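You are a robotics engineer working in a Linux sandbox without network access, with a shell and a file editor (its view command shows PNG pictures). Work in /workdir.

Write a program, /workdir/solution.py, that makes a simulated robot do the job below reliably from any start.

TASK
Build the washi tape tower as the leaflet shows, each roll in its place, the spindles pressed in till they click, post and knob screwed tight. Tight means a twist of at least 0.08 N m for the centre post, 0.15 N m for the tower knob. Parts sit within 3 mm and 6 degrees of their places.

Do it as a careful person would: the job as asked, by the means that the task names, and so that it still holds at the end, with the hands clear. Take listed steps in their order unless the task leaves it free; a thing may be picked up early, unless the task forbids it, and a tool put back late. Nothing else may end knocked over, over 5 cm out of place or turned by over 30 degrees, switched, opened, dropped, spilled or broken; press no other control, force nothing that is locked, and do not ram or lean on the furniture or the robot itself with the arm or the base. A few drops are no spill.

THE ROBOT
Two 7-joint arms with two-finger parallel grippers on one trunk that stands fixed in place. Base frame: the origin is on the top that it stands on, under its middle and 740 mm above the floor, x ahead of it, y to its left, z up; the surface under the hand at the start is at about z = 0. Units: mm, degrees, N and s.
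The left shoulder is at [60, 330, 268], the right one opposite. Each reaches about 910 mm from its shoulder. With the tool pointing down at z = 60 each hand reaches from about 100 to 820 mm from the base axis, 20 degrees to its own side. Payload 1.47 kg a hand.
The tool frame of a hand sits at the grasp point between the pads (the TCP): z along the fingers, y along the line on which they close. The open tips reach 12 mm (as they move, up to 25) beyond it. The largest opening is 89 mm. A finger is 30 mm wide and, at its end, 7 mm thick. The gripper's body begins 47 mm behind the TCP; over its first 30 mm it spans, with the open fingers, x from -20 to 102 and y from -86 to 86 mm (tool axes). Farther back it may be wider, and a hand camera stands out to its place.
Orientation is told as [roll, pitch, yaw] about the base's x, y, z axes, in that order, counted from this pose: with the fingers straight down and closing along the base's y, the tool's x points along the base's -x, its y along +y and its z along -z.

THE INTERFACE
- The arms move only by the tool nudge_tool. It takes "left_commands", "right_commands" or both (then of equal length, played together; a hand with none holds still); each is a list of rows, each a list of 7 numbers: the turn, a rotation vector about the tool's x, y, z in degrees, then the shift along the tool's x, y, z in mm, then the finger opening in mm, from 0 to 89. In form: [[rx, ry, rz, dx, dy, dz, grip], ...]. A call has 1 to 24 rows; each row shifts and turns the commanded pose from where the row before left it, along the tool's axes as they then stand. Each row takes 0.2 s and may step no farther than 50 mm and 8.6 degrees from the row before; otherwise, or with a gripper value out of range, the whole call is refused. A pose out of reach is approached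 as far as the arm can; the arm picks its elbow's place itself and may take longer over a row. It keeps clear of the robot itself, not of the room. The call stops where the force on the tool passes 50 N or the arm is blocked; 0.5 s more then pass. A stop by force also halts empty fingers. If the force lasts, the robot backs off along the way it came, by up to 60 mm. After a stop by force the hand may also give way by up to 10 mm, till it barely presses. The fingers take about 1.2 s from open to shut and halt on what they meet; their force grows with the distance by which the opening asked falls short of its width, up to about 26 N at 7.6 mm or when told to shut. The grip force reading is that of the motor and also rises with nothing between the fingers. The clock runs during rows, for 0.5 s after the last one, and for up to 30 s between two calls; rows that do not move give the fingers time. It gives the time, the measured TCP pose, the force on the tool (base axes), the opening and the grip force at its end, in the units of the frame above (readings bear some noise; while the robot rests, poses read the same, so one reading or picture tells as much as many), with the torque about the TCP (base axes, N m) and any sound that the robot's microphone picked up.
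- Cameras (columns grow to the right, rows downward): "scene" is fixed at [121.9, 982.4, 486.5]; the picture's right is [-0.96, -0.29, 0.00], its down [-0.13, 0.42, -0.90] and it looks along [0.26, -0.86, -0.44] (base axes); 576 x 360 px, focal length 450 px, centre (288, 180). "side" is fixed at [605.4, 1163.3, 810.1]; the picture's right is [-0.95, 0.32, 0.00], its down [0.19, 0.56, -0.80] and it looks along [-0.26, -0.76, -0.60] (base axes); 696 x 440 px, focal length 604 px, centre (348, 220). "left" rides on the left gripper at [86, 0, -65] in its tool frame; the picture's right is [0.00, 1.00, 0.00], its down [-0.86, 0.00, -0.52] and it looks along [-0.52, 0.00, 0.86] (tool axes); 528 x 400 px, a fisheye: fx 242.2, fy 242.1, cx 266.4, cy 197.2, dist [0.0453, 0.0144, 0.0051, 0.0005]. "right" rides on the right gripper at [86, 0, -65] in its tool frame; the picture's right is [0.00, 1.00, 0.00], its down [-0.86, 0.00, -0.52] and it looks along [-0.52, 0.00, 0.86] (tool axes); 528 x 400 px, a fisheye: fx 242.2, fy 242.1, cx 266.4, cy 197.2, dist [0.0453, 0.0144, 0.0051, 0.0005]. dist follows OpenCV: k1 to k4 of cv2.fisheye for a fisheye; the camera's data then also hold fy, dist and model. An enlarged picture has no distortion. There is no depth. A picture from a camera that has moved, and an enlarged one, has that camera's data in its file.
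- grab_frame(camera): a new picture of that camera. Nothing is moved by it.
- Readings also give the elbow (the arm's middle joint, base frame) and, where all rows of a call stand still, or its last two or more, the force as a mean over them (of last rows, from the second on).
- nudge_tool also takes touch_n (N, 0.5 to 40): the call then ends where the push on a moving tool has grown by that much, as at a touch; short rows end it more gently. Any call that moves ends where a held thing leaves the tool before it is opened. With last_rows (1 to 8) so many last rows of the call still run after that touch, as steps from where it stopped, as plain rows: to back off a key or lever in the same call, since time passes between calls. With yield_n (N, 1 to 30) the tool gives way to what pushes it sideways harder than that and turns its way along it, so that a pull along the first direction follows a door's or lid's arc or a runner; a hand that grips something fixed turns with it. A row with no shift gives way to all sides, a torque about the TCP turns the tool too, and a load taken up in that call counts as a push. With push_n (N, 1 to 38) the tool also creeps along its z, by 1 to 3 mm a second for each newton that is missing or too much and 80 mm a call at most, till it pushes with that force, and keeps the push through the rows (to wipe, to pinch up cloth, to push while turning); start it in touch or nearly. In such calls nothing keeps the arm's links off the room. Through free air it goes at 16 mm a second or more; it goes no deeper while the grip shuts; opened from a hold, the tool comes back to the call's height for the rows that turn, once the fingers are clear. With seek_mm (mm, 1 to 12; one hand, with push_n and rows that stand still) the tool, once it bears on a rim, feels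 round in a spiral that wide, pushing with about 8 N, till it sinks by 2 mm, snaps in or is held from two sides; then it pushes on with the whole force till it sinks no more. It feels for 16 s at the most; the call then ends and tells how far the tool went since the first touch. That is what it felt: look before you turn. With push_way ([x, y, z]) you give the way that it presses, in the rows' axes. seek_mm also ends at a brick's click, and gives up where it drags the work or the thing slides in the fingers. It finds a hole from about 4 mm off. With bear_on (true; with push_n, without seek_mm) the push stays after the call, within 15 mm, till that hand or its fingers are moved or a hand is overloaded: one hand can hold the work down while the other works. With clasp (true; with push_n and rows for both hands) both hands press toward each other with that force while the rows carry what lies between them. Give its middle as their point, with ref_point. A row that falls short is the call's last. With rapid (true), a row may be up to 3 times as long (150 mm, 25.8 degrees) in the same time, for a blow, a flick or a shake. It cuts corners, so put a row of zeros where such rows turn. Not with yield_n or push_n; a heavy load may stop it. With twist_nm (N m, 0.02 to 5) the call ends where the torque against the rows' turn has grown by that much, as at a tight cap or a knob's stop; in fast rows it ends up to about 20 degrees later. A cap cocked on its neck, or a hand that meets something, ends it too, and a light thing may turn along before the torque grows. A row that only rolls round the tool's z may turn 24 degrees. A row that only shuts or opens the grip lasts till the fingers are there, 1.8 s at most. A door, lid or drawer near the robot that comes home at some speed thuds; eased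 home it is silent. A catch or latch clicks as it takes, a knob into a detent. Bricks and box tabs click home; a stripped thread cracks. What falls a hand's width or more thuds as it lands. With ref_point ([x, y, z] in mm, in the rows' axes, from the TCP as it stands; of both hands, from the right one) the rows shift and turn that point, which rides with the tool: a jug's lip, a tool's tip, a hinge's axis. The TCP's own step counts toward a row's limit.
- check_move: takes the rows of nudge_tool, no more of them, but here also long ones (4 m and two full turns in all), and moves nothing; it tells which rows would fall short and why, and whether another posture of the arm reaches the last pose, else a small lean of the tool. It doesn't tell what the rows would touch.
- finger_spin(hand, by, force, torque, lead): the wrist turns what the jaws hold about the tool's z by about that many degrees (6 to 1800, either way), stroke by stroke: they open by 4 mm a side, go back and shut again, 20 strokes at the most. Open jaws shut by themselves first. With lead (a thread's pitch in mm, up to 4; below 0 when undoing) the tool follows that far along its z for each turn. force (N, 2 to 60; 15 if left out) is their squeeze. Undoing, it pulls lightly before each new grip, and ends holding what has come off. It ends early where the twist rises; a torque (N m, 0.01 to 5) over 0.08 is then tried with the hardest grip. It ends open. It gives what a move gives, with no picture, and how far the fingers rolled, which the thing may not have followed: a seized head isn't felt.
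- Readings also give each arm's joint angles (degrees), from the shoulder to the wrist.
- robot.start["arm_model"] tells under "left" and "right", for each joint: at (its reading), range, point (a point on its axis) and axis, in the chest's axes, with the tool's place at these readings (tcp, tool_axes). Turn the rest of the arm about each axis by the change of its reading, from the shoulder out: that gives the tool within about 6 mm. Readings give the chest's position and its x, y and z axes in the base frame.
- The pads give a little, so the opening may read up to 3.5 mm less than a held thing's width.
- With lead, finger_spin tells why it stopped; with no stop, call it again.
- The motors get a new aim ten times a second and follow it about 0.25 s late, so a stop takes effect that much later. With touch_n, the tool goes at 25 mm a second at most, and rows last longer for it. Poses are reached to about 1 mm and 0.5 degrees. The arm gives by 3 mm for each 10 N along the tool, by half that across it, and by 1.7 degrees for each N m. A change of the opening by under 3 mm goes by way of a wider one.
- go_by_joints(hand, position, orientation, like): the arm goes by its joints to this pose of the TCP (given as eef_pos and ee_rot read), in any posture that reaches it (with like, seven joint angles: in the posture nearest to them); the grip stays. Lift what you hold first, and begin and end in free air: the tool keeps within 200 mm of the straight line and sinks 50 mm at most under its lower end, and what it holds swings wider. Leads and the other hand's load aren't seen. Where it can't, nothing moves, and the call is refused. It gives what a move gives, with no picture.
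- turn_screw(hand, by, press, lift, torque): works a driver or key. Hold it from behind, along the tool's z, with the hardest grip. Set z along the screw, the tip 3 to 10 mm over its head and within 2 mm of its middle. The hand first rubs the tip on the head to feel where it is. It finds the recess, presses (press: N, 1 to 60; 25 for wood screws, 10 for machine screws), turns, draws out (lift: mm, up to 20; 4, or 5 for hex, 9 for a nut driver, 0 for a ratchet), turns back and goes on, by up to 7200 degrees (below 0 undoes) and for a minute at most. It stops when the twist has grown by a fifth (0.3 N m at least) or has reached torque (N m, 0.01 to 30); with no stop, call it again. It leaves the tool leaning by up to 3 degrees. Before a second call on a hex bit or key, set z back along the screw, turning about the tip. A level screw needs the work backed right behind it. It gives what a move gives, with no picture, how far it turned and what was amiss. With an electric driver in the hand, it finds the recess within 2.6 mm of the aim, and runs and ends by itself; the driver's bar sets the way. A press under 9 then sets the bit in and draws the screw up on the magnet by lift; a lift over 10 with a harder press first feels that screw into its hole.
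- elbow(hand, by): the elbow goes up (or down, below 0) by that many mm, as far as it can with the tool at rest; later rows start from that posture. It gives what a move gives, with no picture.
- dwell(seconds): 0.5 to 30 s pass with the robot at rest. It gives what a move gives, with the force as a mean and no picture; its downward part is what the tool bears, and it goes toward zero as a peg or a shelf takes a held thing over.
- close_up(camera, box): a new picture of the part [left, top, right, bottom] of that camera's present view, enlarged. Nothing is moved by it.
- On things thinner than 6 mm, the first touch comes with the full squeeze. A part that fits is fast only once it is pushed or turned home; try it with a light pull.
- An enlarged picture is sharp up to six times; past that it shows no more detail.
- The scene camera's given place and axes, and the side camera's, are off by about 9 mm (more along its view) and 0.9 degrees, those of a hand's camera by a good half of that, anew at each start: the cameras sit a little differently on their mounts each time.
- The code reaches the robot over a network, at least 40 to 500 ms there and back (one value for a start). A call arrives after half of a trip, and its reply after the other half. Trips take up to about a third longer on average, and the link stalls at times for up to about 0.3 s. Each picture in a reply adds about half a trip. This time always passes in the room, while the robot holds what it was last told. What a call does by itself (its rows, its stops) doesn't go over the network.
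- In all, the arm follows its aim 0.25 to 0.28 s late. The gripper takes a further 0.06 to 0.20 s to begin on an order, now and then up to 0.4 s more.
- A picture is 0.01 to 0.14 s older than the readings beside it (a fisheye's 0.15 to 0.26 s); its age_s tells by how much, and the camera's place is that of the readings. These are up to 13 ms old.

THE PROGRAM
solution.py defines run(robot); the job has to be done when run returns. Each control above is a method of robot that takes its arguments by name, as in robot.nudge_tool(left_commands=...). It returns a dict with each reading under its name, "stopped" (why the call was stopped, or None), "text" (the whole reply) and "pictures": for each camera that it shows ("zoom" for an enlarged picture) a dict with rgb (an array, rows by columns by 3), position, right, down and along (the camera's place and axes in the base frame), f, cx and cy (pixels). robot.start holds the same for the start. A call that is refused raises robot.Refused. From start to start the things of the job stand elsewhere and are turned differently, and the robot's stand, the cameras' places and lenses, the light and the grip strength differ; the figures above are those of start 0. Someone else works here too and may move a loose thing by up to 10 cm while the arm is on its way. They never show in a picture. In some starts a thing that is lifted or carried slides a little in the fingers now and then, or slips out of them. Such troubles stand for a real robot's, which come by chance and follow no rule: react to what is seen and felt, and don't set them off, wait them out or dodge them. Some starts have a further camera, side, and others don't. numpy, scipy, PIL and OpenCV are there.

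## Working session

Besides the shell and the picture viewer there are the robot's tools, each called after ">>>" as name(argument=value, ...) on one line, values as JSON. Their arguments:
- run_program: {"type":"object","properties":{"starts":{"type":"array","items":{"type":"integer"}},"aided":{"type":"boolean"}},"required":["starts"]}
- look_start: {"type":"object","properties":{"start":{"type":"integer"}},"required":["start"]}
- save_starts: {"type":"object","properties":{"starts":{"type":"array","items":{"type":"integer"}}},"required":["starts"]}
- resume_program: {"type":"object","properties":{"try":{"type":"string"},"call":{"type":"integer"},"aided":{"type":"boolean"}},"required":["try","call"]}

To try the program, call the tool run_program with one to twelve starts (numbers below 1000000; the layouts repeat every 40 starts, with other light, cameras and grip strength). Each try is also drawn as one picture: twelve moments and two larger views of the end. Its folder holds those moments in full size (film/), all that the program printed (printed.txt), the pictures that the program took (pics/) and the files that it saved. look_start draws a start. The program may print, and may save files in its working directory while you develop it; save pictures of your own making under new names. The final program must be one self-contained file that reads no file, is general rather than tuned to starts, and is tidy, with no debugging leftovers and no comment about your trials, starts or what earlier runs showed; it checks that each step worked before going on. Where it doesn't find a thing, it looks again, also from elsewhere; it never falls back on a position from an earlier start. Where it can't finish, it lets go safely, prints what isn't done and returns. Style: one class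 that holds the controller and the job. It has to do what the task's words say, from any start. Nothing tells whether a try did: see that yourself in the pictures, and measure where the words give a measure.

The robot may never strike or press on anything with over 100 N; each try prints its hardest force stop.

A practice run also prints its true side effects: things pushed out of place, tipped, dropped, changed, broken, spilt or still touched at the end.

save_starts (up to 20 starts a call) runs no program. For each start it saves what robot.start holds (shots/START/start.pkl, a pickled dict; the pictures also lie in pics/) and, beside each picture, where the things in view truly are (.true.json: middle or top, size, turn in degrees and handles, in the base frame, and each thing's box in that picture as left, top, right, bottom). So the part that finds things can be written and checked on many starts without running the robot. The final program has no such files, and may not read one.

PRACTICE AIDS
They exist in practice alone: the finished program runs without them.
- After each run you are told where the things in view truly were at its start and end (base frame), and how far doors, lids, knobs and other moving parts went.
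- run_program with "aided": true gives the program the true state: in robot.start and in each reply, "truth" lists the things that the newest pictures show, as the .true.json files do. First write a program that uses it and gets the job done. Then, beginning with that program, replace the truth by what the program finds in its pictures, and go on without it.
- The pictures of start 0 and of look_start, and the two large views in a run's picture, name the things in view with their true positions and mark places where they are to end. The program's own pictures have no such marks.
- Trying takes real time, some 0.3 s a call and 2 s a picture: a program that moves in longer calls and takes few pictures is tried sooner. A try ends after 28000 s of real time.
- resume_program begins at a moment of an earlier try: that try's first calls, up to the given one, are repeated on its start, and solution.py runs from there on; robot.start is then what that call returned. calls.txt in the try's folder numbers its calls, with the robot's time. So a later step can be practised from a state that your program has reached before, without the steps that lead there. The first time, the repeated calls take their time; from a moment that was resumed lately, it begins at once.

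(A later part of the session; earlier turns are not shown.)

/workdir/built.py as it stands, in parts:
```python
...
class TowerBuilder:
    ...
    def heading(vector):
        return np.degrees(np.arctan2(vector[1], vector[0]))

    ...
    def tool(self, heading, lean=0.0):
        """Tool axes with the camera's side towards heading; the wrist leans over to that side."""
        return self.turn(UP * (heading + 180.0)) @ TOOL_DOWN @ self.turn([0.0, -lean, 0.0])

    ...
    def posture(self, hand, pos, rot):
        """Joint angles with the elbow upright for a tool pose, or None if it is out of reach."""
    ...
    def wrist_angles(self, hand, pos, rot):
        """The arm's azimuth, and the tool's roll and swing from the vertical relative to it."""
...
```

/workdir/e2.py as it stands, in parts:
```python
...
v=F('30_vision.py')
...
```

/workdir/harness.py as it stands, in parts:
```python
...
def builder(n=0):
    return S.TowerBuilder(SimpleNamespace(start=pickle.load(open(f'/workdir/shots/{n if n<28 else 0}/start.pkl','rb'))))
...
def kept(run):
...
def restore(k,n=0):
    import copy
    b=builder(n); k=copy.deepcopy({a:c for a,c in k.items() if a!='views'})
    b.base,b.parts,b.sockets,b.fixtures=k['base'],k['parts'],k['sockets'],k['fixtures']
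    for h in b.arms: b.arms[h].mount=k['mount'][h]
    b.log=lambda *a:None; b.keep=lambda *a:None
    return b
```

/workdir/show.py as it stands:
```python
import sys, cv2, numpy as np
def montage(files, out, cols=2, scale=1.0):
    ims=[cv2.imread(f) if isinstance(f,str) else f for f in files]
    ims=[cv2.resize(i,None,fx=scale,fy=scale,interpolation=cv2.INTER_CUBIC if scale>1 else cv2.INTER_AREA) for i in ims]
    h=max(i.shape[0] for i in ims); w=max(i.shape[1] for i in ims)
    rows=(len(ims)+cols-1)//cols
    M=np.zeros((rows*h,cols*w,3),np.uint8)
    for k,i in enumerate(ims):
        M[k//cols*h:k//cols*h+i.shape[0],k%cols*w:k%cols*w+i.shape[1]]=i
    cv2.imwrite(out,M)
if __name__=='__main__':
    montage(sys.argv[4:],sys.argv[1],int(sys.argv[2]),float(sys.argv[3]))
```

```bash
cd /workdir && awk '$1>=880 && $1<=1020' runs/026_start16/log.txt | cut -c1-130 | head -120
```

```text
880       [0.84 -1.00 13.66] [-0.37 0.26 -0.01]
882       [0.34 -0.20 9.36] [-0.26 0.00 0.10]
883       [0.44 -0.30 6.16] [-0.46 -0.17 -0.19]
884       [-0.66 -0.70 2.76] [-0.39 -0.09 -0.14]
886       [-0.66 -0.20 0.46] [-0.25 0.02 -0.40]
887       [0.54 0.40 -0.44] [-0.55 -0.29 0.00]
887       [0.54 0.40 29.06] [-0.55 -0.29 0.00]
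888       [-0.06 0.80 20.66] [-0.37 -0.21 0.13]
890 HEARD nudge_tool pop
890       [1.94 -0.50 11.46] [-0.23 -0.30 -0.28]
891       [-0.46 0.10 2.06] [-0.11 -0.05 -0.03]
892       [-0.66 -0.00 -0.04] [0.02 0.17 0.16]
892 seated [-0.66 -0.00 0.47] 1
896   tower [466.36 34.32 -0.11] [-0.25 -0.51 -0.09] 0 -50.033 q 0.597
896 inspect blue roll [-0.99 1.45 -0.94] q 0.537
900   tower [466.47 34.42 0.09] [0.11 0.10 0.20] 0 -50.057 q 0.571
903      press [493.70 3.90 118.60] [0.03 -0.09 1.03]
904      press [493.40 4.00 117.80] [-0.16 -0.07 0.10]
906      press [493.00 3.60 116.50] [-0.04 -0.16 0.63]
907      press [492.90 3.50 115.60] [-0.17 -0.15 0.10]
908      press [493.00 4.20 113.30] [-0.32 -0.07 0.48]
910 HEARD nudge_tool snap
910      press [493.70 4.00 113.30] [-1.24 0.80 4.15]
910      press [493.70 4.00 113.30] [-1.24 0.80 4.15]
911 HEARD nudge_tool pop
911      press [493.20 5.10 113.50] [0.12 -0.31 0.79]
913 pressed spindle in the green ring 5.000 1
919   tower [466.61 34.79 -0.05] [0.14 0.36 -0.14] 0 -50.055 q 0.524
922      press [426.40 26.90 117.20] [-0.70 1.15 0.03]
923      press [426.00 28.00 116.20] [-0.33 -0.43 0.04]
925      press [425.90 28.00 114.20] [-0.06 -0.33 0.29]
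926      press [426.10 28.00 113.40] [-0.19 -0.28 2.85]
927      press [426.10 28.00 113.40] [-0.14 -0.15 3.27]
929      press [426.10 27.90 113.40] [0.29 1.76 5.38]
929      press [426.10 27.90 113.40] [0.29 1.76 5.38]
930      press [426.20 27.90 113.40] [-0.55 0.34 3.13]
932      press [426.10 28.00 113.40] [-0.15 -0.20 0.75]
933 pressed spindle in the red ring 5.000 1
942   tower [466.99 35.11 0.01] [0.39 0.32 0.07] 0 -50.074 q 0.555
946      press [482.00 75.10 117.90] [-0.15 -1.00 -0.30]
948      press [483.20 75.00 115.30] [-0.18 -0.30 -0.01]
949      press [483.10 74.80 114.20] [-0.22 -0.18 0.12]
950      press [482.60 75.80 113.30] [-0.03 -0.17 0.36]
952      press [482.90 75.70 113.30] [-2.63 0.91 5.17]
952      press [482.90 75.70 113.30] [-2.63 0.91 5.17]
953      press [482.80 75.80 113.30] [-0.59 0.30 0.98]
955 pressed spindle in the brown ring 5.000 1
958   tower [466.77 34.84 0.12] [-0.22 -0.27 0.11] 0 -50.096 q 0.547
962      press [481.30 73.50 116.40] [0.09 0.37 -1.01]
963      press [481.50 73.40 114.20] [-0.19 0.03 0.34]
965      press [482.00 72.70 113.40] [-1.00 1.07 2.93]
966      press [481.90 72.60 113.40] [-1.01 2.26 6.25]
968      press [482.00 72.70 113.30] [-3.53 1.64 10.40]
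968      press [482.00 72.70 113.30] [-3.53 1.64 10.40]
969      press [481.80 72.80 113.40] [0.66 -0.09 3.84]
970      press [481.00 73.50 113.30] [-0.08 -0.12 2.51]
972      press [481.10 73.50 113.30] [0.20 -0.23 2.73]
973 HEARD nudge_tool pop
975 pressed spindle in the brown ring 9.000 2
985   tower [466.60 34.47 0.22] [-0.17 -0.37 0.10] 0 -50.067 q 0.524
987      press [423.90 27.30 117.80] [-0.17 0.26 1.00]
989      press [424.50 26.60 115.80] [-0.41 -0.06 0.48]
990 HEARD nudge_tool pop
990      press [424.30 27.50 113.30] [0.22 -0.54 2.07]
992 HEARD nudge_tool snap
992      press [424.10 26.70 113.30] [-0.73 1.43 7.00]
992      press [424.10 26.70 113.30] [-0.73 1.43 7.00]
993      press [422.90 26.50 113.60] [0.09 0.11 1.47]
994      press [424.60 25.70 114.20] [-0.52 -0.09 0.62]
996 pressed spindle in the red ring 9.000 2
1001   tower [466.66 34.36 0.03] [0.06 -0.12 -0.19] 0 -50.041 q 0.569
1005      press [494.80 2.20 118.60] [-0.58 0.19 -0.74]
1007      press [494.70 2.30 116.70] [-0.02 0.20 -0.01]
1008      press [494.90 2.20 114.60] [0.08 0.36 -0.05]
1010 HEARD nudge_tool snap
1010      press [495.40 2.10 113.40] [-0.45 0.57 1.81]
1011      press [495.50 2.00 113.40] [-1.35 1.80 4.82]
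1012      press [495.50 2.10 113.30] [-1.97 1.82 8.11]
1012      press [495.50 2.10 113.30] [-1.97 1.82 8.11]
1014      press [495.40 2.00 113.30] [-0.66 2.49 6.78]
1015 HEARD nudge_tool pop
1015      press [493.90 2.00 113.10] [0.25 0.50 1.14]
1016      press [494.00 2.00 113.10] [-0.06 0.20 0.38]
1018 pressed spindle in the green ring 9.000 2
```

```bash
cd /workdir && grep -E "^[0-9]+ +(found centre|change|fallen)" runs/026_start14/log.txt | cut -c1-150 | awk '!/fallen\?/ || c[$1]++<1' | head -50; sed -n '/^[0-9]* 20[0-9]\./,/^[0-9]* 24[0-9]\./p' runs/026_start14/calls.txt | head -30; head -c 600 runs/026_start14/printed.txt; ls runs/026_start14
```

```text
126   found centre post [424.36 -206.49 4.00] [0.00 0.00 1.00] 1.093 [-0.45 0.23 0.48] 0.986
205   found centre post [424.43 -206.35 4.00] [0.00 0.00 1.00] 1.185 [-0.44 0.20 0.49] 0.732
314   change [604.00 -236.00 15.00] 0.282
372   fallen? centre post 0.400 [605.57 -233.12 22.85] [-1.00 0.09 0.00] [0.26 0.72 0.00 0.00]
372   change [4.00 388.00 15.00] 0.144
410   fallen? centre post 0.443 [-6.76 386.50 12.12] [0.98 0.11 0.14] [0.37 0.57 0.00 1.00]
410   change [390.00 -510.00 15.00] 0.143
447   fallen? centre post 0.398 [383.75 -528.09 22.85] [-0.27 -0.96 0.00] [0.36 0.18 0.00 0.00]
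568   change [146.00 362.00 15.00] 0.398
618   fallen? centre post 0.315 [156.91 366.02 22.85] [1.00 -0.00 -0.00] [0.20 0.59 0.00 0.00]
618   change [190.00 360.00 15.00] 0.265
646   fallen? centre post 0.305 [151.30 365.06 41.84] [0.42 0.40 0.81] [0.24 0.55 0.00 1.00]
646   change [-40.00 358.00 15.00] 0.244
717   change [12.00 396.00 15.00] 0.293
762   fallen? centre post 0.471 [42.08 399.43 22.85] [0.73 0.69 -0.00] [0.42 0.25 0.00 0.00]
762   change [144.00 366.00 15.00] 0.284
796   fallen? centre post 0.302 [132.09 367.51 23.53] [0.54 -0.77 0.34] [0.28 0.32 0.00 1.00]
796   change [-26.00 332.00 15.00] 0.253
837   change [-38.00 444.00 15.00] 0.680
869   change [-2.00 474.00 15.00] 0.673
877   fallen? centre post 0.568 [0.08 495.21 42.00] [0.00 0.00 -1.00] [0.40 0.82 0.00 0.00]
976   change [-36.00 428.00 15.00] 0.641
1009   change [138.00 534.00 15.00] 0.636
1035   fallen? centre post 0.449 [120.72 557.08 57.00] [0.00 0.00 -1.00] [0.27 0.88 0.00 0.00]
1035   change [144.00 586.00 15.00] 0.625
1058   fallen? centre post 0.407 [122.19 584.12 57.00] [0.00 -0.00 -1.00] [0.23 0.89 0.00 0.00]
1129   change [94.00 548.00 15.00] 0.594
1171   fallen? centre post 0.380 [89.20 547.42 57.00] [0.00 0.00 -1.00] [0.25 0.67 0.00 0.00]
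1171   change [186.00 652.00 15.00] 0.565
1197   fallen? centre post 0.363 [195.17 683.37 7.85] [-0.01 -1.00 0.00] [0.21 0.77 0.00 0.00]
1197   change [178.00 556.00 15.00] 0.560
1222   fallen? centre post 0.366 [174.73 556.37 7.85] [-0.00 -1.00 0.00] [0.22 0.71 0.00 0.00]
1298   change [136.00 410.00 15.00] 0.202
1347   fallen? centre post 0.315 [137.74 415.41 22.85] [-1.00 -0.00 0.00] [0.25 0.33 0.00 0.00]
1347   change [178.00 424.00 15.00] 0.170
1370   fallen? centre post 0.365 [157.26 420.26 11.64] [-0.98 -0.10 -0.16] [0.34 0.30 0.00 1.00]
1370   change [196.00 358.00 15.00] 0.167
1398   fallen? centre post 0.164 [198.93 346.14 41.20] [0.31 -0.09 0.95] [0.15 0.27 0.00 1.00]
1456   change [72.00 438.00 15.00] 0.186
1509   fallen? centre post 0.366 [49.59 417.47 7.85] [-0.80 -0.61 0.00] [0.30 0.31 0.00 0.00]
1509   change [564.00 502.00 15.00] 0.181
1539   fallen? centre post 0.309 [570.20 518.27 22.85] [0.01 1.00 -0.00] [0.24 0.37 0.00 0.00]
1539   change [34.00 414.00 15.00] 0.152
1575   fallen? centre post 0.322 [61.04 427.48 22.85] [-0.75 -0.67 0.00] [0.25 0.38 0.00 0.00]
1644   found centre post [424.33 -206.15 4.00] [0.00 0.00 1.00] 1.018 [-0.45 0.21 0.53] 0.379
1644   change [504.00 -556.00 15.00] 0.227
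1697   fallen? centre post 0.473 [486.03 -568.31 13.98] [0.03 -1.00 -0.08] [0.38 0.68 0.00 1.00]
1697   change [562.00 502.00 15.00] 0.183
1730   fallen? centre post 0.284 [570.18 498.67 22.85] [0.04 1.00 0.00] [0.20 0.42 0.00 0.00]
1730   change [86.00 450.00 15.00] 0.163
98 200.4 s nudge_tool
99 200.9 s grab_frame
100 201.5 s check_move
101 204.6 s nudge_tool
102 205.1 s grab_frame
103 229.1 s check_move
104 229.8 s check_move
105 236.8 s nudge_tool
106 239.0 s nudge_tool
107 240.3 s nudge_tool
centre post: the left arm does not reach [ 424. -206.  117.]
centre post: no hand gets at it
centre post: the left arm does not reach [-164.  515.  250.]
centre post: no hand gets at it
centre post: no hand gets at it
centre post: it is not where it was seen
centre post: it is not where it was seen
centre post: the fingers met something on their way down
centre post: the fingers met something on their way down
Stopped: the step with the centre post keeps failing. Not done: centre post, spindle in the brown ring, spindle in the green ring, spindle in the red ring, brown roll, green roll, red rocalls.txt
film
film.png
kept.pkl
log.txt
pics
printed.txt
solution.py
```

```bash
cd /workdir && cat > t21.py <<'E'
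from harness import *
ims=[]
K=kept('026_start14')
print([(i,k['tag'][:4],int(k['time'])) for i,k in enumerate(K)])
E=[k for k in K if k['tag']=='examine' and k['views']]
for k in E[:4]+E[-8:]:
    b=restore(k); v=k['views'][len(k['views'])//2]
    im=cv2.resize(v.rgb[...,::-1],(360,360)); cv2.putText(im,f"{k['time']:.0f} {k['things'][0].pos[:2]}",(5,20),0,0.6,(255,255,255),2); ims.append(im)
cv2.imwrite('v/a.png',np.vstack([np.hstack(ims[i:i+4]) for i in (0,4,8)]))
E
python3 t21.py; grep found runs/026_start14/log.txt | awk '$1==126' | cut -c1-110
```

```text
[(0, 'surv', 125), (1, 'surv', 204), (2, 'surv', 314), (3, 'exam', 371), (4, 'exam', 410), (5, 'exam', 447), (6, 'surv', 568), (7, 'exam', 618), (8, 'exam', 646), (9, 'exam', 656), (10, 'surv', 717), (11, 'exam', 762), (12, 'exam', 795), (13, 'exam', 809), (14, 'seek', 836), (15, 'exam', 868), (16, 'exam', 877), (17, 'seek', 976), (18, 'exam', 1008), (19, 'exam', 1034), (20, 'exam', 1058), (21, 'pick', 1102), (22, 'seek', 1128), (23, 'exam', 1171), (24, 'exam', 1196), (25, 'exam', 1222), (26, 'surv', 1298), (27, 'exam', 1347), (28, 'exam', 1370), (29, 'exam', 1397), (30, 'surv', 1455), (31, 'exam', 1509), (32, 'exam', 1539), (33, 'exam', 1574), (34, 'surv', 1643), (35, 'exam', 1696), (36, 'exam', 1730), (37, 'exam', 1760), (38, 'pick', 1815), (39, 'seek', 1841), (40, 'exam', 1889), (41, 'exam', 1915), (42, 'exam', 1938), (43, 'pick', 1951), (44, 'seek', 1988), (45, 'exam', 2034), (46, 'exam', 2059), (47, 'pick', 2070)]
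126   found cream roll [162.18 -81.65 0.00] [0.00 0.00 1.00] 1.462 [0.22 -0.10 -0.19] 0.225
126   found knob [307.25 -364.54 0.00] [0.00 0.00 1.00] 1.363 [-0.62 0.11 0.05] 0.421
126   found teal roll [245.60 189.62 0.00] [0.00 0.00 1.00] 1.359 [-0.24 -0.51 -0.42] 0.734
126   found pink roll [386.37 174.40 0.00] [0.00 0.00 1.00] 1.353 [0.12 0.17 -0.25] 0.791
126   found yellow roll [266.71 303.65 0.00] [0.00 0.00 1.00] 1.353 [-0.04 -0.02 0.38] 0.773
126   found orange roll [152.77 -213.28 0.00] [0.00 0.00 1.00] 1.348 [-0.16 0.21 0.32] 0.329
126   found purple roll [159.76 213.06 0.00] [0.00 0.00 1.00] 1.337 [-0.21 0.08 -0.50] 0.303
126   found blue roll [458.81 307.99 0.00] [0.00 0.00 1.00] 1.327 [-0.29 -0.26 -0.65] 0.864
126   found green roll [105.08 103.92 0.00] [0.00 0.00 1.00] 1.303 [-0.36 -0.33 -0.00] 0.405
126   found red roll [323.47 94.09 0.00] [0.00 0.00 1.00] 1.281 [-0.42 0.49 0.14] 1.211
126   found black roll [373.69 302.42 0.00] [0.00 0.00 1.00] 1.280 [-0.68 -0.07 -0.16] 0.641
126   found brown roll [200.64 83.39 0.00] [0.00 0.00 1.00] 1.263 [-0.47 0.12 0.05] 0.563
126   found plate [296.65 -228.37 0.00] [0.00 0.00 1.00] 1.166 [-0.30 0.01 -0.17] 0.744
126   found spindle in the brown ring [218.29 -280.68 0.00] [0.00 0.00 1.00] 1.128 [-0.51 0.09 0.25] 0.534
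126   found centre post [424.36 -206.49 4.00] [0.00 0.00 1.00] 1.093 [-0.45 0.23 0.48] 0.986
126   found spindle in the green ring [361.79 -350.46 0.00] [0.00 0.00 1.00] 0.923 [-0.36 0.07 0.12] 1.365
```

View /workdir/v/a.png

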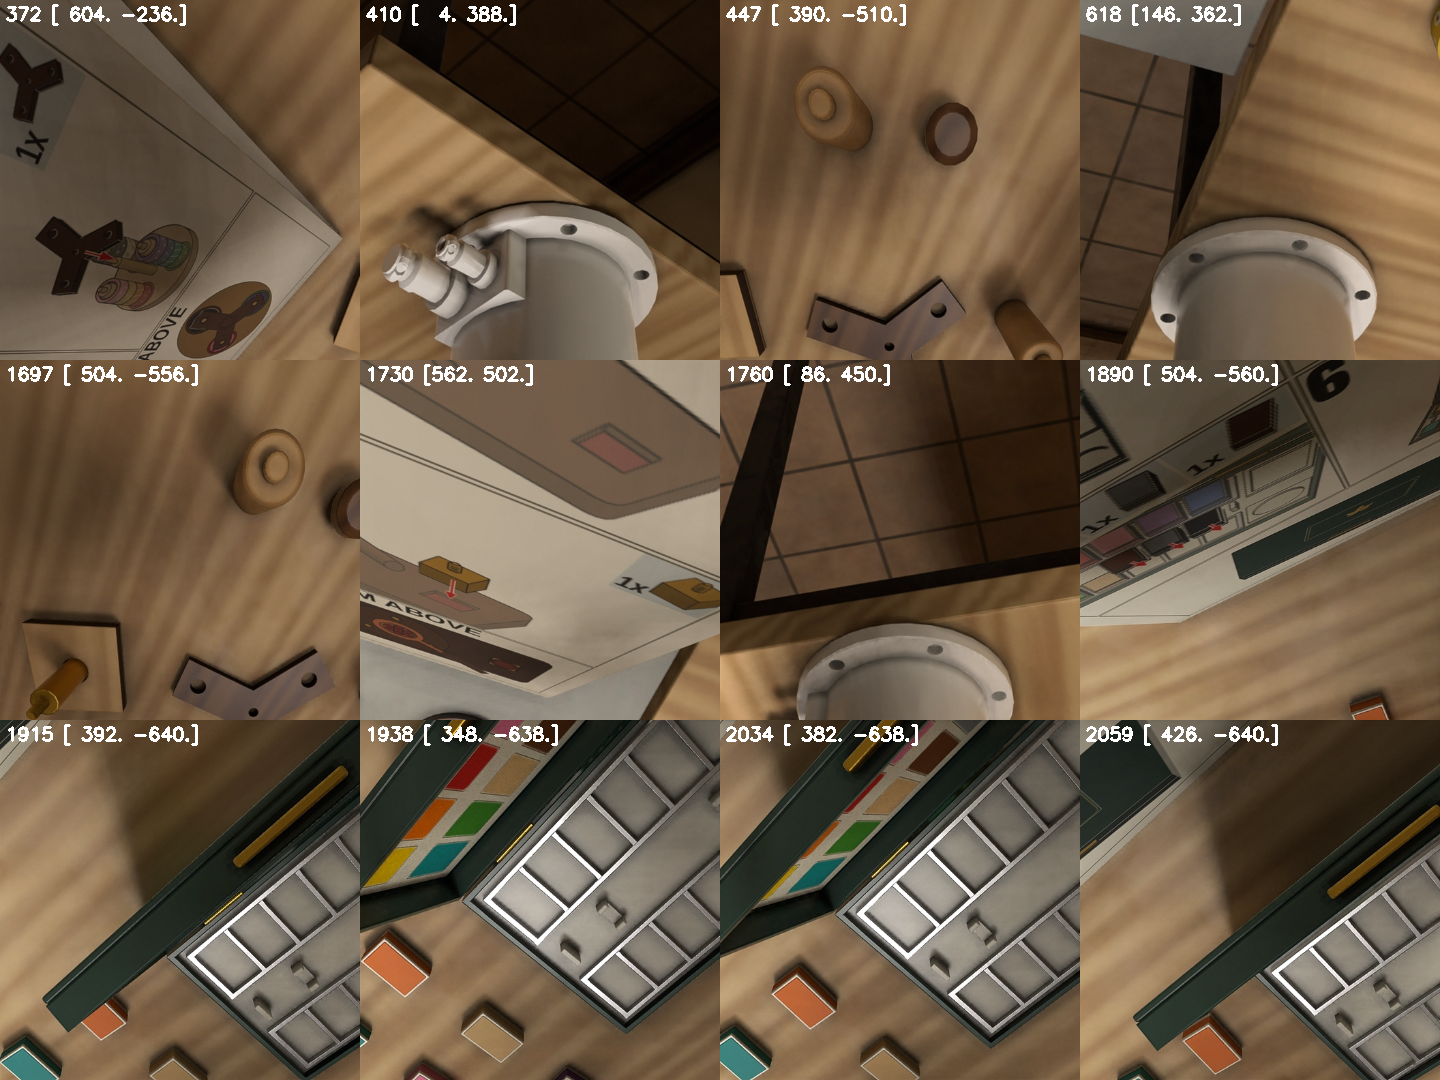

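View /workdir/runs/026_start14/film.png

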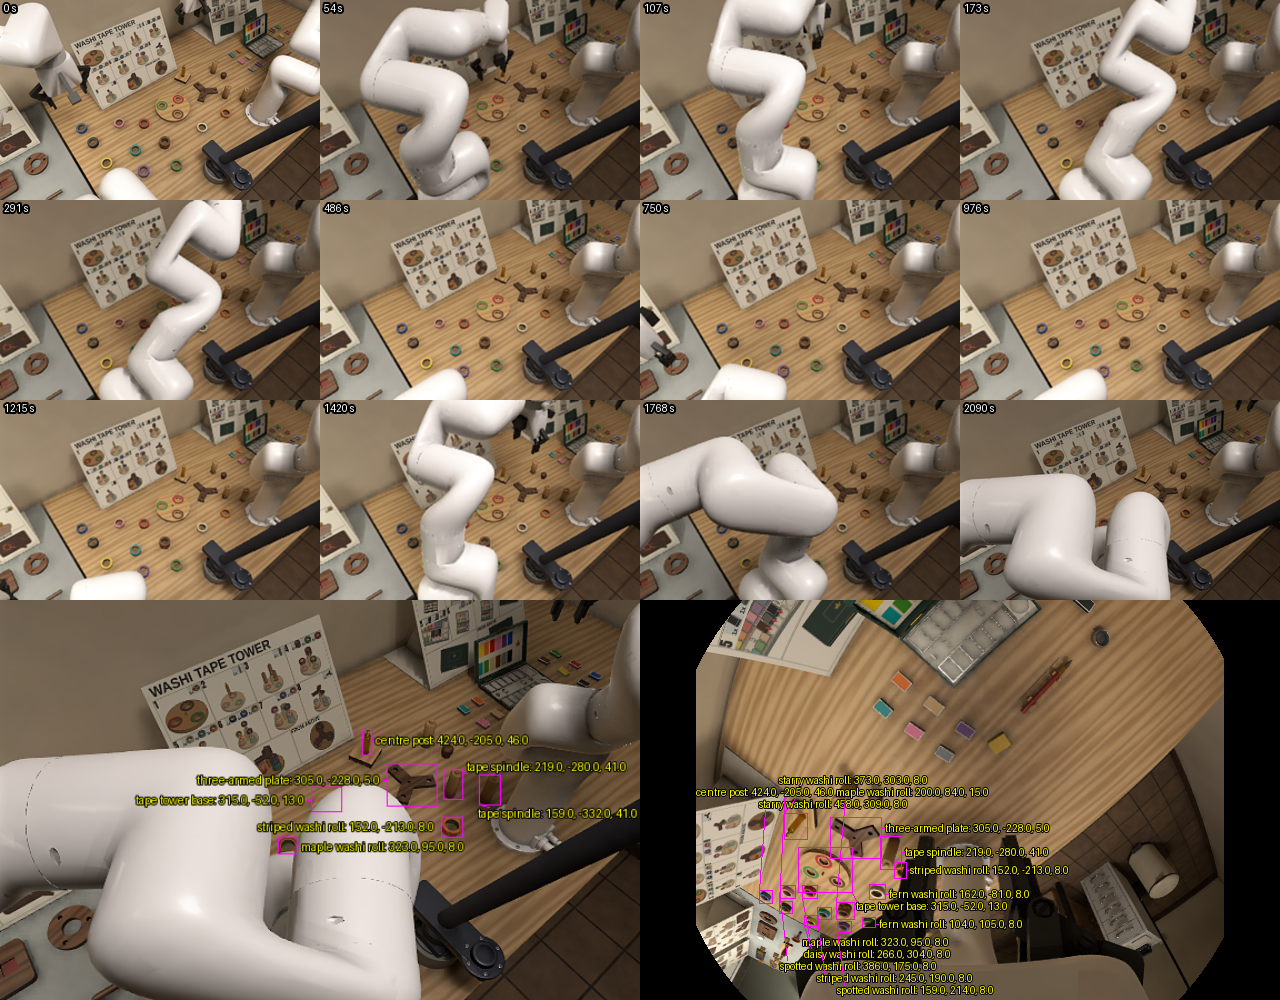

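```bash
cd /workdir && python3 - <<'E'
from harness import *
for n in (0,14):
    b=builder(n)
    for h in b.arms:
        m=b.arms[h].model; print(n,h,m['range'],m['point'][0],m['axis'][0],m['at'])
b=builder(14)
for p,hd in (([424,-206,117],-60),([424,-206,190],-60),([489,-90,204],-60)):
    print(b.posture('left',np.array(p,float),b.tool(hd)))
K=kept('026_start14')
for v in K[1]['views']: print(v.tool[0].round(), round(b.heading(v.tool[1][:,0])), b.wrist_angles('left',*v.tool)[:2], b.posture('left',*v.tool).round())
E
grep -h " check " runs/02[3-6]*/log.txt | grep -o "row [0-9]*: [a-z0-9' ]*" | cut -d: -f2 | sort | uniq -c; sed -n 95,112p runs/026_start14/calls.txt
```

```text
0 left [[-175.0, 175.0], [-116.0, 118.0], [-175.0, 175.0], [-3.0, 181.0], [-175.0, 175.0], [-95.0, 178.0], [-175.0, 175.0]] [60.0, 330.0, 0.0] [0.0, 0.0, -1.0] [72.38, -62.77, -40.63, 125.48, -37.12, 106.51, -141.15]
0 right [[-175.0, 175.0], [-116.0, 118.0], [-175.0, 175.0], [-3.0, 181.0], [-175.0, 175.0], [-95.0, 178.0], [-175.0, 175.0]] [60.0, -330.0, 0.0] [0.0, 0.0, 1.0] [45.1, 3.72, 3.69, 101.13, -0.25, 75.15, -131.17]
14 left [[-175.0, 175.0], [-116.0, 118.0], [-175.0, 175.0], [-3.0, 181.0], [-175.0, 175.0], [-95.0, 178.0], [-175.0, 175.0]] [60.0, 330.0, 0.0] [0.0, 0.0, -1.0] [83.48, -61.45, -49.43, 129.69, -42.3, 97.74, -132.64]
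14 right [[-175.0, 175.0], [-116.0, 118.0], [-175.0, 175.0], [-3.0, 181.0], [-175.0, 175.0], [-95.0, 178.0], [-175.0, 175.0]] [60.0, -330.0, 0.0] [0.0, 0.0, 1.0] [105.21, -43.4, -86.48, 110.61, -44.64, 77.51, -147.9]
[ 5.58295148e+01  4.11047789e+01  0.00000000e+00  7.66040110e+01
  4.77233519e-03  6.22890805e+01 -4.18476519e+00]
[ 5.58296506e+01  3.80713599e+01  0.00000000e+00  6.95152628e+01
  4.14118143e-03  7.24223633e+01 -4.18481816e+00]
[ 4.44037934e+01  2.64391390e+01  0.00000000e+00  8.56135131e+01
  3.22879582e-03  6.79506281e+01 -1.56097470e+01]
[406. 278. 298.] -70 (np.float64(-8.52836657356244), np.float64(-61.471546159930654)) [  9. -25.   0. 130.   0.  75. -61.]
[246.  77. 299.] -110 (np.float64(-53.798421754282266), np.float64(-56.301665512224645)) [ 54. -33.   0. 135.  -0.  78. -56.]
[ 405. -112.  300.] -70 (np.float64(-52.02327753478706), np.float64(-17.97663519870602)) [ 52.  17.   0.  84.   0.  80. -18.]
[ 325. -253.  300.] -110 (np.float64(-65.67302727136011), np.float64(-44.72723452869229)) [ 66.  39.   0.  51.  -0.  91. -45.]
[ 310. -259.  300.] -80 (np.float64(-67.14563902400758), np.float64(-13.054360975992438)) [ 67.  38.   0.  52.  -0.  90. -13.]
[ 337. -247.  300.] 80 (np.float64(-64.32895749810109), np.float64(144.22895749810112)) [ 64.  38.   0.  52.   0.  90. 144.]
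[ 406. -104.  299.] 70 (np.float64(-51.47236170642459), np.float64(121.47236170642464)) [ 51.  15.   0.  86.   0.  79. 121.]
[225.  77. 300.] 90 (np.float64(-56.77641321698182), np.float64(146.57658775012857)) [ 57. -35.   0. 136.   0.  79. 147.]
[406. 246. 302.] 70 (np.float64(-13.778568145607782), np.float64(83.8785681456078)) [ 14. -24.   0. 128.  -0.  76.  84.]
[345. 387. 298.] 100 (np.float64(11.190112625703025), np.float64(88.909887374297)) [-11. -37.   0. 138.  -0.  79.  89.]
[406. 367. 300.] -52 (np.float64(6.218474968420511), np.float64(-58.01847496842052)) [ -6. -26.   0. 130.   0.  76. -58.]
[279. 140. 301.] -92 (np.float64(-40.98900130740369), np.float64(-50.91099869259634)) [ 41. -37.   0. 138.  -0.  80. -51.]
[406. -24. 300.] -52 (np.float64(-45.62210210049889), np.float64(-6.477897899501102)) [ 46.   3.   0. 102.   0.  75.  -6.]
[ 310. -184.  300.] -92 (np.float64(-63.98821006670451), np.float64(-27.81196446644219)) [ 64.  19.   0.  81.   0.  80. -28.]
[ 339. -246.  301.] -62 (np.float64(-64.16997982715829), np.float64(2.1699798271583006)) [64. 38.  0. 52. -0. 90.  2.]
[ 284. -144.  300.] 85 (np.float64(-64.68735755643695), np.float64(149.98814295818903)) [ 65.   9.   0.  94.   0.  77. 150.]
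[405. -13. 301.] 88 (np.float64(-44.6744056957915), np.float64(132.6742311626448)) [ 45.   1.   0. 103.   0.  75. 133.]
[266. 125. 301.] 106 (np.float64(-44.739139262377805), np.float64(150.43931379552453)) [ 45. -38.   0. 138.   0.  80. 150.]
[406. 336. 300.] 88 (np.float64(0.9792448315171567), np.float64(86.92058063533614)) [ -1. -26.   0. 130.  -0.  76.  87.]
[299. 495. 301.] 118 (np.float64(34.650630750590175), np.float64(83.04936924940984)) [-35. -37.   0. 138.   0.  80.  83.]
    169  joint 1
      5  joint 1 at its end 
      4  the arm would meet the other arm
     56  the arm would meet the robot's body
95 193.6 s grab_frame
96 194.2 s check_move
97 199.1 s nudge_tool
98 200.4 s nudge_tool
99 200.9 s grab_frame
100 201.5 s check_move
101 204.6 s nudge_tool
102 205.1 s grab_frame
103 229.1 s check_move
104 229.8 s check_move
105 236.8 s nudge_tool
106 239.0 s nudge_tool
107 240.3 s nudge_tool
108 241.6 s nudge_tool
109 243.9 s nudge_tool
110 244.3 s check_move
111 244.7 s check_move
112 245.2 s check_move
```

```bash
cd /workdir && for r in runs/02[0-6]*; do l=$(grep -E "HEARD|pressed|seated|plan |TROUBLE" $r/log.txt | sed -E 's/^([0-9]+) plan ([a-z]+ [a-z]+).*/|\2/; s/^[0-9]+ HEARD [a-z_]+ //; s/^[0-9]+ pressed spindle in the ([a-z]).* ([0-9]+)\.000 ([0-9])/P\1\2=\3/; s/^[0-9]+ seated.*/./; s/^[0-9]+ TROUBLE.*/!/' | sed -E 's/\|spindle in/|sp/; s/\|([a-z]+) (roll|left|right)/|\1/; s/\|centre post/|post/' | tr '\n' ' '); case "$l" in *pop*) echo "$(basename $r): $(echo $l | cut -c1-900)";; esac; done; grep -c "joint 1" runs/02*/log.txt | grep -v ":0"
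```

```text
020_start1: |base |post . |sp snap . |sp snap . |sp snap . |brown . |green pop . snap pop |red . |cream . |teal pop . pop snap snap |orange |orange pop . snap pop snap snap |black pop . snap pop |blue . |yellow pop . pop snap snap |purple . |pink . |plate . |knob . pop, pop ! snap snap pop snap snap pop, pop ! pop snap snap snap pop, pop, pop ! snap snap snap pop, pop, pop ! snap snap snap pop, pop ! pop snap snap pop snap snap pop, pop pop ! snap pop snap snap snap pop pop, pop ! snap ! pop snap snap snap pop, pop, pop snap !
020_start3: |post . |sp snap . |sp snap . |sp snap . |plate pop, pop snap . snap |knob ! ! ! ! ! ! ! ! !
020_start8: |post . ! |sp snap . |sp snap . |sp snap . |plate pop . snap |knob ! ! ! ! ! ! ! ! !
021_start10: |post . |sp snap . |sp snap . |sp snap . |plate . |knob . pop, pop pop ! 1218 pressed under tight knob 3 base -123/0 plat 116/0 post -136/0 spin 123/0 spin 127/0 1243 pressed under tight knob 3 base -123/0 plat 116/0 post -136/0 spin 123/0 spin 127/0 1276 pressed under tight knob 3 base -123/0 plat 116/0 post -136/0 spin 123/0 spin 127/0 snap Pg5=2 Pb5=2 snap Pr5=1 Pr9=1 Pg9=1 snap Pb9=0 pop pop pop !
021_start11: |post . |sp snap . |sp snap . |sp snap . |plate . |knob . pop pop ! 1030 pressed under tight knob 2 base -83/0 plat 156/0 post -90/0 spin -144/0 spin -33/0 1053 pressed under tight knob 2 base -83/0 plat 156/0 post -90/0 spin -144/0 spin -33/0 1070 pressed under tight knob 2 base -83/0 plat 156/0 post -90/0 spin -144/0 spin -33/0 pop snap Pr5=2 snap Pb5=1 snap Pg5=0 pop pop, pop !
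021_start12: |post . |sp snap . |sp . snap Pg5=0 |sp snap . |plate . |knob . pop, pop, pop snap pop ! 1117 pressed under tight knob 3 base 145/0 plat 144/0 post -92/0 spin 24/0 spin 46/0 1144 pressed under tight knob 3 base 145/0 plat 143/0 post -92/0 spin 24/0 spin 46/0 1169 pressed under tight knob 3 base 144/0 plat 143/0 post -92/0 spin 24/0 spin 46/0 snap Pg5=2 Pb5=2 Pr5=2 snap Pr9=1 Pg9=1 snap Pb9=0 pop !
021_start6: |post . |sp snap . |sp snap . |sp snap . |plate . |knob . pop ! 1220 pressed under tight knob 1 base -33/0 plat -34/0 post -123/0 spin -172/0 spin 70/0 1242 pressed under tight knob 1 base -33/0 plat -34/0 post -123/0 spin -172/0 spin 70/0 1263 pressed under tight knob 1 base -33/0 plat -34/0 post -123/0 spin -172/0 spin 70/0 pop, pop Pr5=3 Pb5=3 Pg5=3 snap Pg9=2 snap pop Pr9=2 snap Pb9=1 pop snap pop Pb14=2 snap Pr14=1 Pg14=1 ! Pg5=1 Pr5=1 snap Pb5=0 pop, pop !
021_start8: |post . |sp snap . |sp snap . |sp snap . |plate . |knob . pop, pop, pop ! 1311 pressed under tight knob 3 base -35/0 plat -157/0 post -122/0 spin 112/0 spin 5/0 1336 pressed under tight knob 3 base -35/0 plat -157/0 post -122/0 spin 112/0 spin 5/0 1361 pressed under tight knob 3 base -35/0 plat -156/0 post -122/0 spin 112/0 spin 5/0 Pr5=3 snap Pb5=2 snap Pg5=1 pop snap Pg9=1 Pb9=1 snap Pr9=0 pop pop pop, snap pop !
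022_start6: |post . |sp snap . |sp snap . |sp snap . |plate . |knob . pop, pop pop snap pop
023_start10: |post . |sp snap . |sp snap . |sp snap . |plate . |knob . pop pop pop 1303 pressed 9.000 3 base -118/0 plat 121/0 post -129/0 1330 pressed 9.000 3 base -118/0 plat 121/0 post -129/0 1359 pressed 9.000 3 base -118/0 plat 121/0 post -129/0 1391 pressed 16.000 3 base -118/0 plat 121/0 post -129/0 1421 pressed 16.000 3 base -118/0 plat 121/0 post -129/0 1454 pressed 16.000 3 base -118/0 plat 121/0 post -129/0
023_start6: |post . |sp snap . |sp snap . |sp snap . |plate . |knob . pop pop pop snap pop snap pop 1505 pressed 9.000 3 base -45/0 plat -47/0 post -129/0 1526 pressed 9.000 3 base -45/0 plat -47/0 post -129/0 1546 pressed 9.000 3 base -45/0 plat -47/0 post -129/0 1574 pressed 16.000 3 base -45/0 plat -46/0 post -128/0 1597 pressed 16.000 3 base -45/0 plat -46/0 post -128/0 1620 pressed 16.000 3 base -45/0 plat -46/0 post -128/0
024_start10: |post . |sp snap . |sp snap . |sp snap . |plate pop snap . |knob . pop pop, pop
024_start12: |post . |sp snap . |sp snap . |sp snap . |plate pop . Pr5=1 Pg5=1 Pb5=1 snap Pb9=0 |knob .
024_start6: |post . |sp snap . |sp snap . |sp snap ! |plate . |knob . pop !
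024_start9: |post . |sp snap . |sp snap . |sp snap . |plate . |knob . pop, pop
026_start16: |post . |sp snap . |sp snap . |sp snap . |brown . |green . |red . |cream . |teal . |orange . |black . |blue pop . snap pop Pg5=1 Pr5=1 Pb5=1 pop Pb9=2 pop snap Pr9=2 snap pop Pg9=2 snap Pg14=1 snap pop Pb14=1 Pr14=1 ! pop Pr5=2 snap Pb5=1 pop snap Pg5=1 pop snap Pg9=1 snap pop Pr9=1 Pb9=1 pop Pb14=2 pop Pg14=3 snap pop Pr14=3 ! snap Pr5=2 snap pop Pb5=2 snap Pg5=1 pop Pg9=2 Pr9=2 snap pop Pb9=2 snap pop Pb14=2 snap pop Pg14=2 pop Pr14=3 ! snap pop Pr5=3 snap Pb5=2 snap Pg5=1 pop snap Pg9=1 snap Pr9=0 |yellow . |purple . |pink . |plate . |knob . !
runs/020_start5/log.txt:1
runs/023_start8/log.txt:2
runs/026_start14/log.txt:172
```

```bash
cd /workdir && for s in 16 17 18; do echo == $s; awk '/plan knob/{f=1} f' runs/026_start$s/log.txt | grep -E "stroke|HEARD|TROUBLE|tower|inspect|base" | cut -c1-150 | tail -22; done
```

```text
== 16
1814   tower [467.75 33.46 -0.04] [0.42 -0.66 -0.08] 0 -49.876 q 0.663
1842   tower [468.01 33.73 0.13] [0.27 0.27 0.17] 0 -49.873 q 0.682
1842 inspect knob [0.32 -0.17 4.96] q 0.503
1863 stroke 0 280.003 False twist None 0 [466.40 33.90 129.30] 129.322 [-1.05 -0.17 2.73] 0.030 0
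1883 stroke 1 279.990 False twist None 0 [467.80 33.70 129.40] 128.544 [3.01 1.03 3.45] 0.030 0
1905 stroke 2 280.029 False twist None 0 [468.70 32.90 127.00] 127.767 [2.51 -0.57 3.13] 0.020 0
1927 stroke 3 280.053 False twist None 0 [469.90 32.50 127.10] 126.989 [3.89 -0.05 1.76] 0.010 0
1950 stroke 4 280.078 False twist None 0 [470.60 31.30 126.40] 126.211 [1.41 -1.79 3.13] 0.030 0
1972 stroke 5 280.062 False twist None 0 [469.20 29.90 124.30] 125.433 [0.36 -2.37 2.18] 0.060 0
1994 stroke 6 280.057 False twist None 0 [468.90 28.40 124.30] 124.655 [0.17 0.12 2.33] 0.030 0
2020 stroke 7 235.036 True twist 0.200 0 [468.90 26.60 123.30] 124.002 [0.03 -1.37 0.14] 0.020 0
2038 stroke 8 21.034 False twist 0.185 0 [469.50 26.30 123.70] 124.002 [0.18 -0.06 5.63] 0.190 0
2056 stroke 9 0.597 True twist 0.185 1 [468.40 25.60 124.00] 124.002 [-0.50 0.42 -0.06] -0.090 0
2067 stroke 10 0.997 True twist 0.185 2 [468.50 25.40 124.00] 124.002 [-1.08 -0.34 0.96] -0.040 0
2070   tower [468.90 25.37 0.20] [0.40 -0.03 0.20] 56 -72.479 q 0.415
2070 TROUBLE knob the base is not where it was seen [468.10 24.80 172.80] 37.300 0
2081 base [469.41 25.02 0.06] 0.152 0.594
2081   tower [469.35 25.20 0.12] [-0.06 0.18 0.12] 0 -72.291 q 0.692
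2081 inspect knob [-0.41 -0.22 -0.38] q 0.629
== 17
1118   tower [404.56 -7.07 0.01] [-0.04 0.05 0.03] 0 3.676 q 0.656
1146   tower [404.58 -7.21 0.12] [0.02 -0.14 0.11] 0 3.663 q 0.677
1146 inspect knob [-0.16 -0.08 5.17] q 0.513
1167 stroke 0 279.984 False twist None 0 [405.70 -6.70 130.50] 130.622 [2.86 1.33 3.42] 0.020 0
1190 stroke 1 280.036 False twist None 0 [405.20 -6.60 129.60] 129.844 [-0.37 -2.67 1.81] 0.030 0
1213 stroke 2 280.032 False twist None 0 [405.20 -6.50 128.80] 129.067 [-0.32 0.71 3.39] -0.030 0
1237 stroke 3 280.026 False twist None 0 [405.00 -6.50 128.20] 128.289 [-1.61 -0.75 3.08] -0.040 0
1263 stroke 4 280.049 False twist None 0 [403.80 -6.30 127.90] 127.511 [-0.48 -2.29 3.57] 0.040 0
1285 stroke 5 279.997 False twist None 0 [403.60 -7.10 126.30] 126.733 [-0.11 -2.20 0.69] 0.020 0
1309 stroke 6 280.041 False twist None 0 [403.50 -9.70 125.60] 125.955 [1.06 -4.18 3.39] 0.030 0
1337 stroke 7 213.460 True twist 0.200 0 [403.70 -7.90 125.30] 125.362 [0.42 0.70 1.18] -0.060 0
1357 stroke 8 20.312 True twist 0.200 1 [403.90 -8.50 124.90] 125.362 [0.66 0.29 0.81] -0.010 0
1371 stroke 9 0.721 True twist 0.200 2 [403.80 -8.30 125.80] 125.362 [-0.13 0.99 0.45] -0.080 0
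1375   tower [402.99 -9.75 -0.03] [-0.81 -1.45 -0.03] 56 -12.368 q 0.363
1375 TROUBLE knob the base is not where it was seen [403.50 -8.40 174.90] 37.100 0
1383 base [403.25 -9.36 -0.04] 0.171 0.636
1383   tower [403.26 -9.33 0.07] [0.01 0.03 0.07] 0 -12.410 q 0.673
1383 inspect knob [-0.02 -0.23 -0.44] q 0.643
== 18
1190   tower [341.29 156.58 -0.03] [0.20 0.15 0.04] 0 -5.742 q 0.697
1218   tower [339.92 156.78 -0.10] [-1.37 0.20 -0.07] 0 -5.877 q 0.636
1218 inspect knob [-0.25 -0.09 5.15] q 0.507
1237 stroke 0 280.266 False twist None 0 [340.00 156.20 131.10] 130.921 [2.36 -0.84 1.58] 0.030 0
1260 stroke 1 280.058 False twist None 0 [339.30 156.20 130.00] 130.144 [0.98 -3.51 2.77] 0.040 0
1283 stroke 2 280.050 False twist None 0 [337.50 157.10 129.40] 129.366 [-4.05 -0.26 5.33] 0.010 0
1307 stroke 3 279.929 False twist None 0 [336.60 158.20 128.40] 128.588 [-1.60 -0.50 3.55] 0.030 0
1328 stroke 4 280.006 False twist None 0 [336.20 159.80 127.80] 127.810 [0.04 0.54 1.15] 0.030 0
1352 stroke 5 280.071 False twist None 0 [335.30 161.10 126.50] 127.032 [-1.49 0.92 3.93] 0.010 0
1375 stroke 6 279.985 False twist None 0 [335.10 163.10 127.00] 126.255 [-0.21 0.93 2.33] 0.010 0
1400 stroke 7 210.892 True twist 0.200 0 [335.70 163.90 125.00] 125.669 [0.44 -0.30 0.64] -0.040 0
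1421 stroke 8 19.718 True twist 0.200 1 [336.50 164.00 125.40] 125.669 [0.49 0.13 1.32] -0.070 0
1434 stroke 9 0.493 True twist 0.200 2 [336.50 163.90 126.40] 125.669 [-1.45 -0.19 1.11] -0.120 0
1440   tower [336.20 162.17 -0.12] [-0.30 -1.73 -0.12] 56 -18.409 q 0.480
1440 inspect knob [0.17 0.06 -1.18] q 0.465
```

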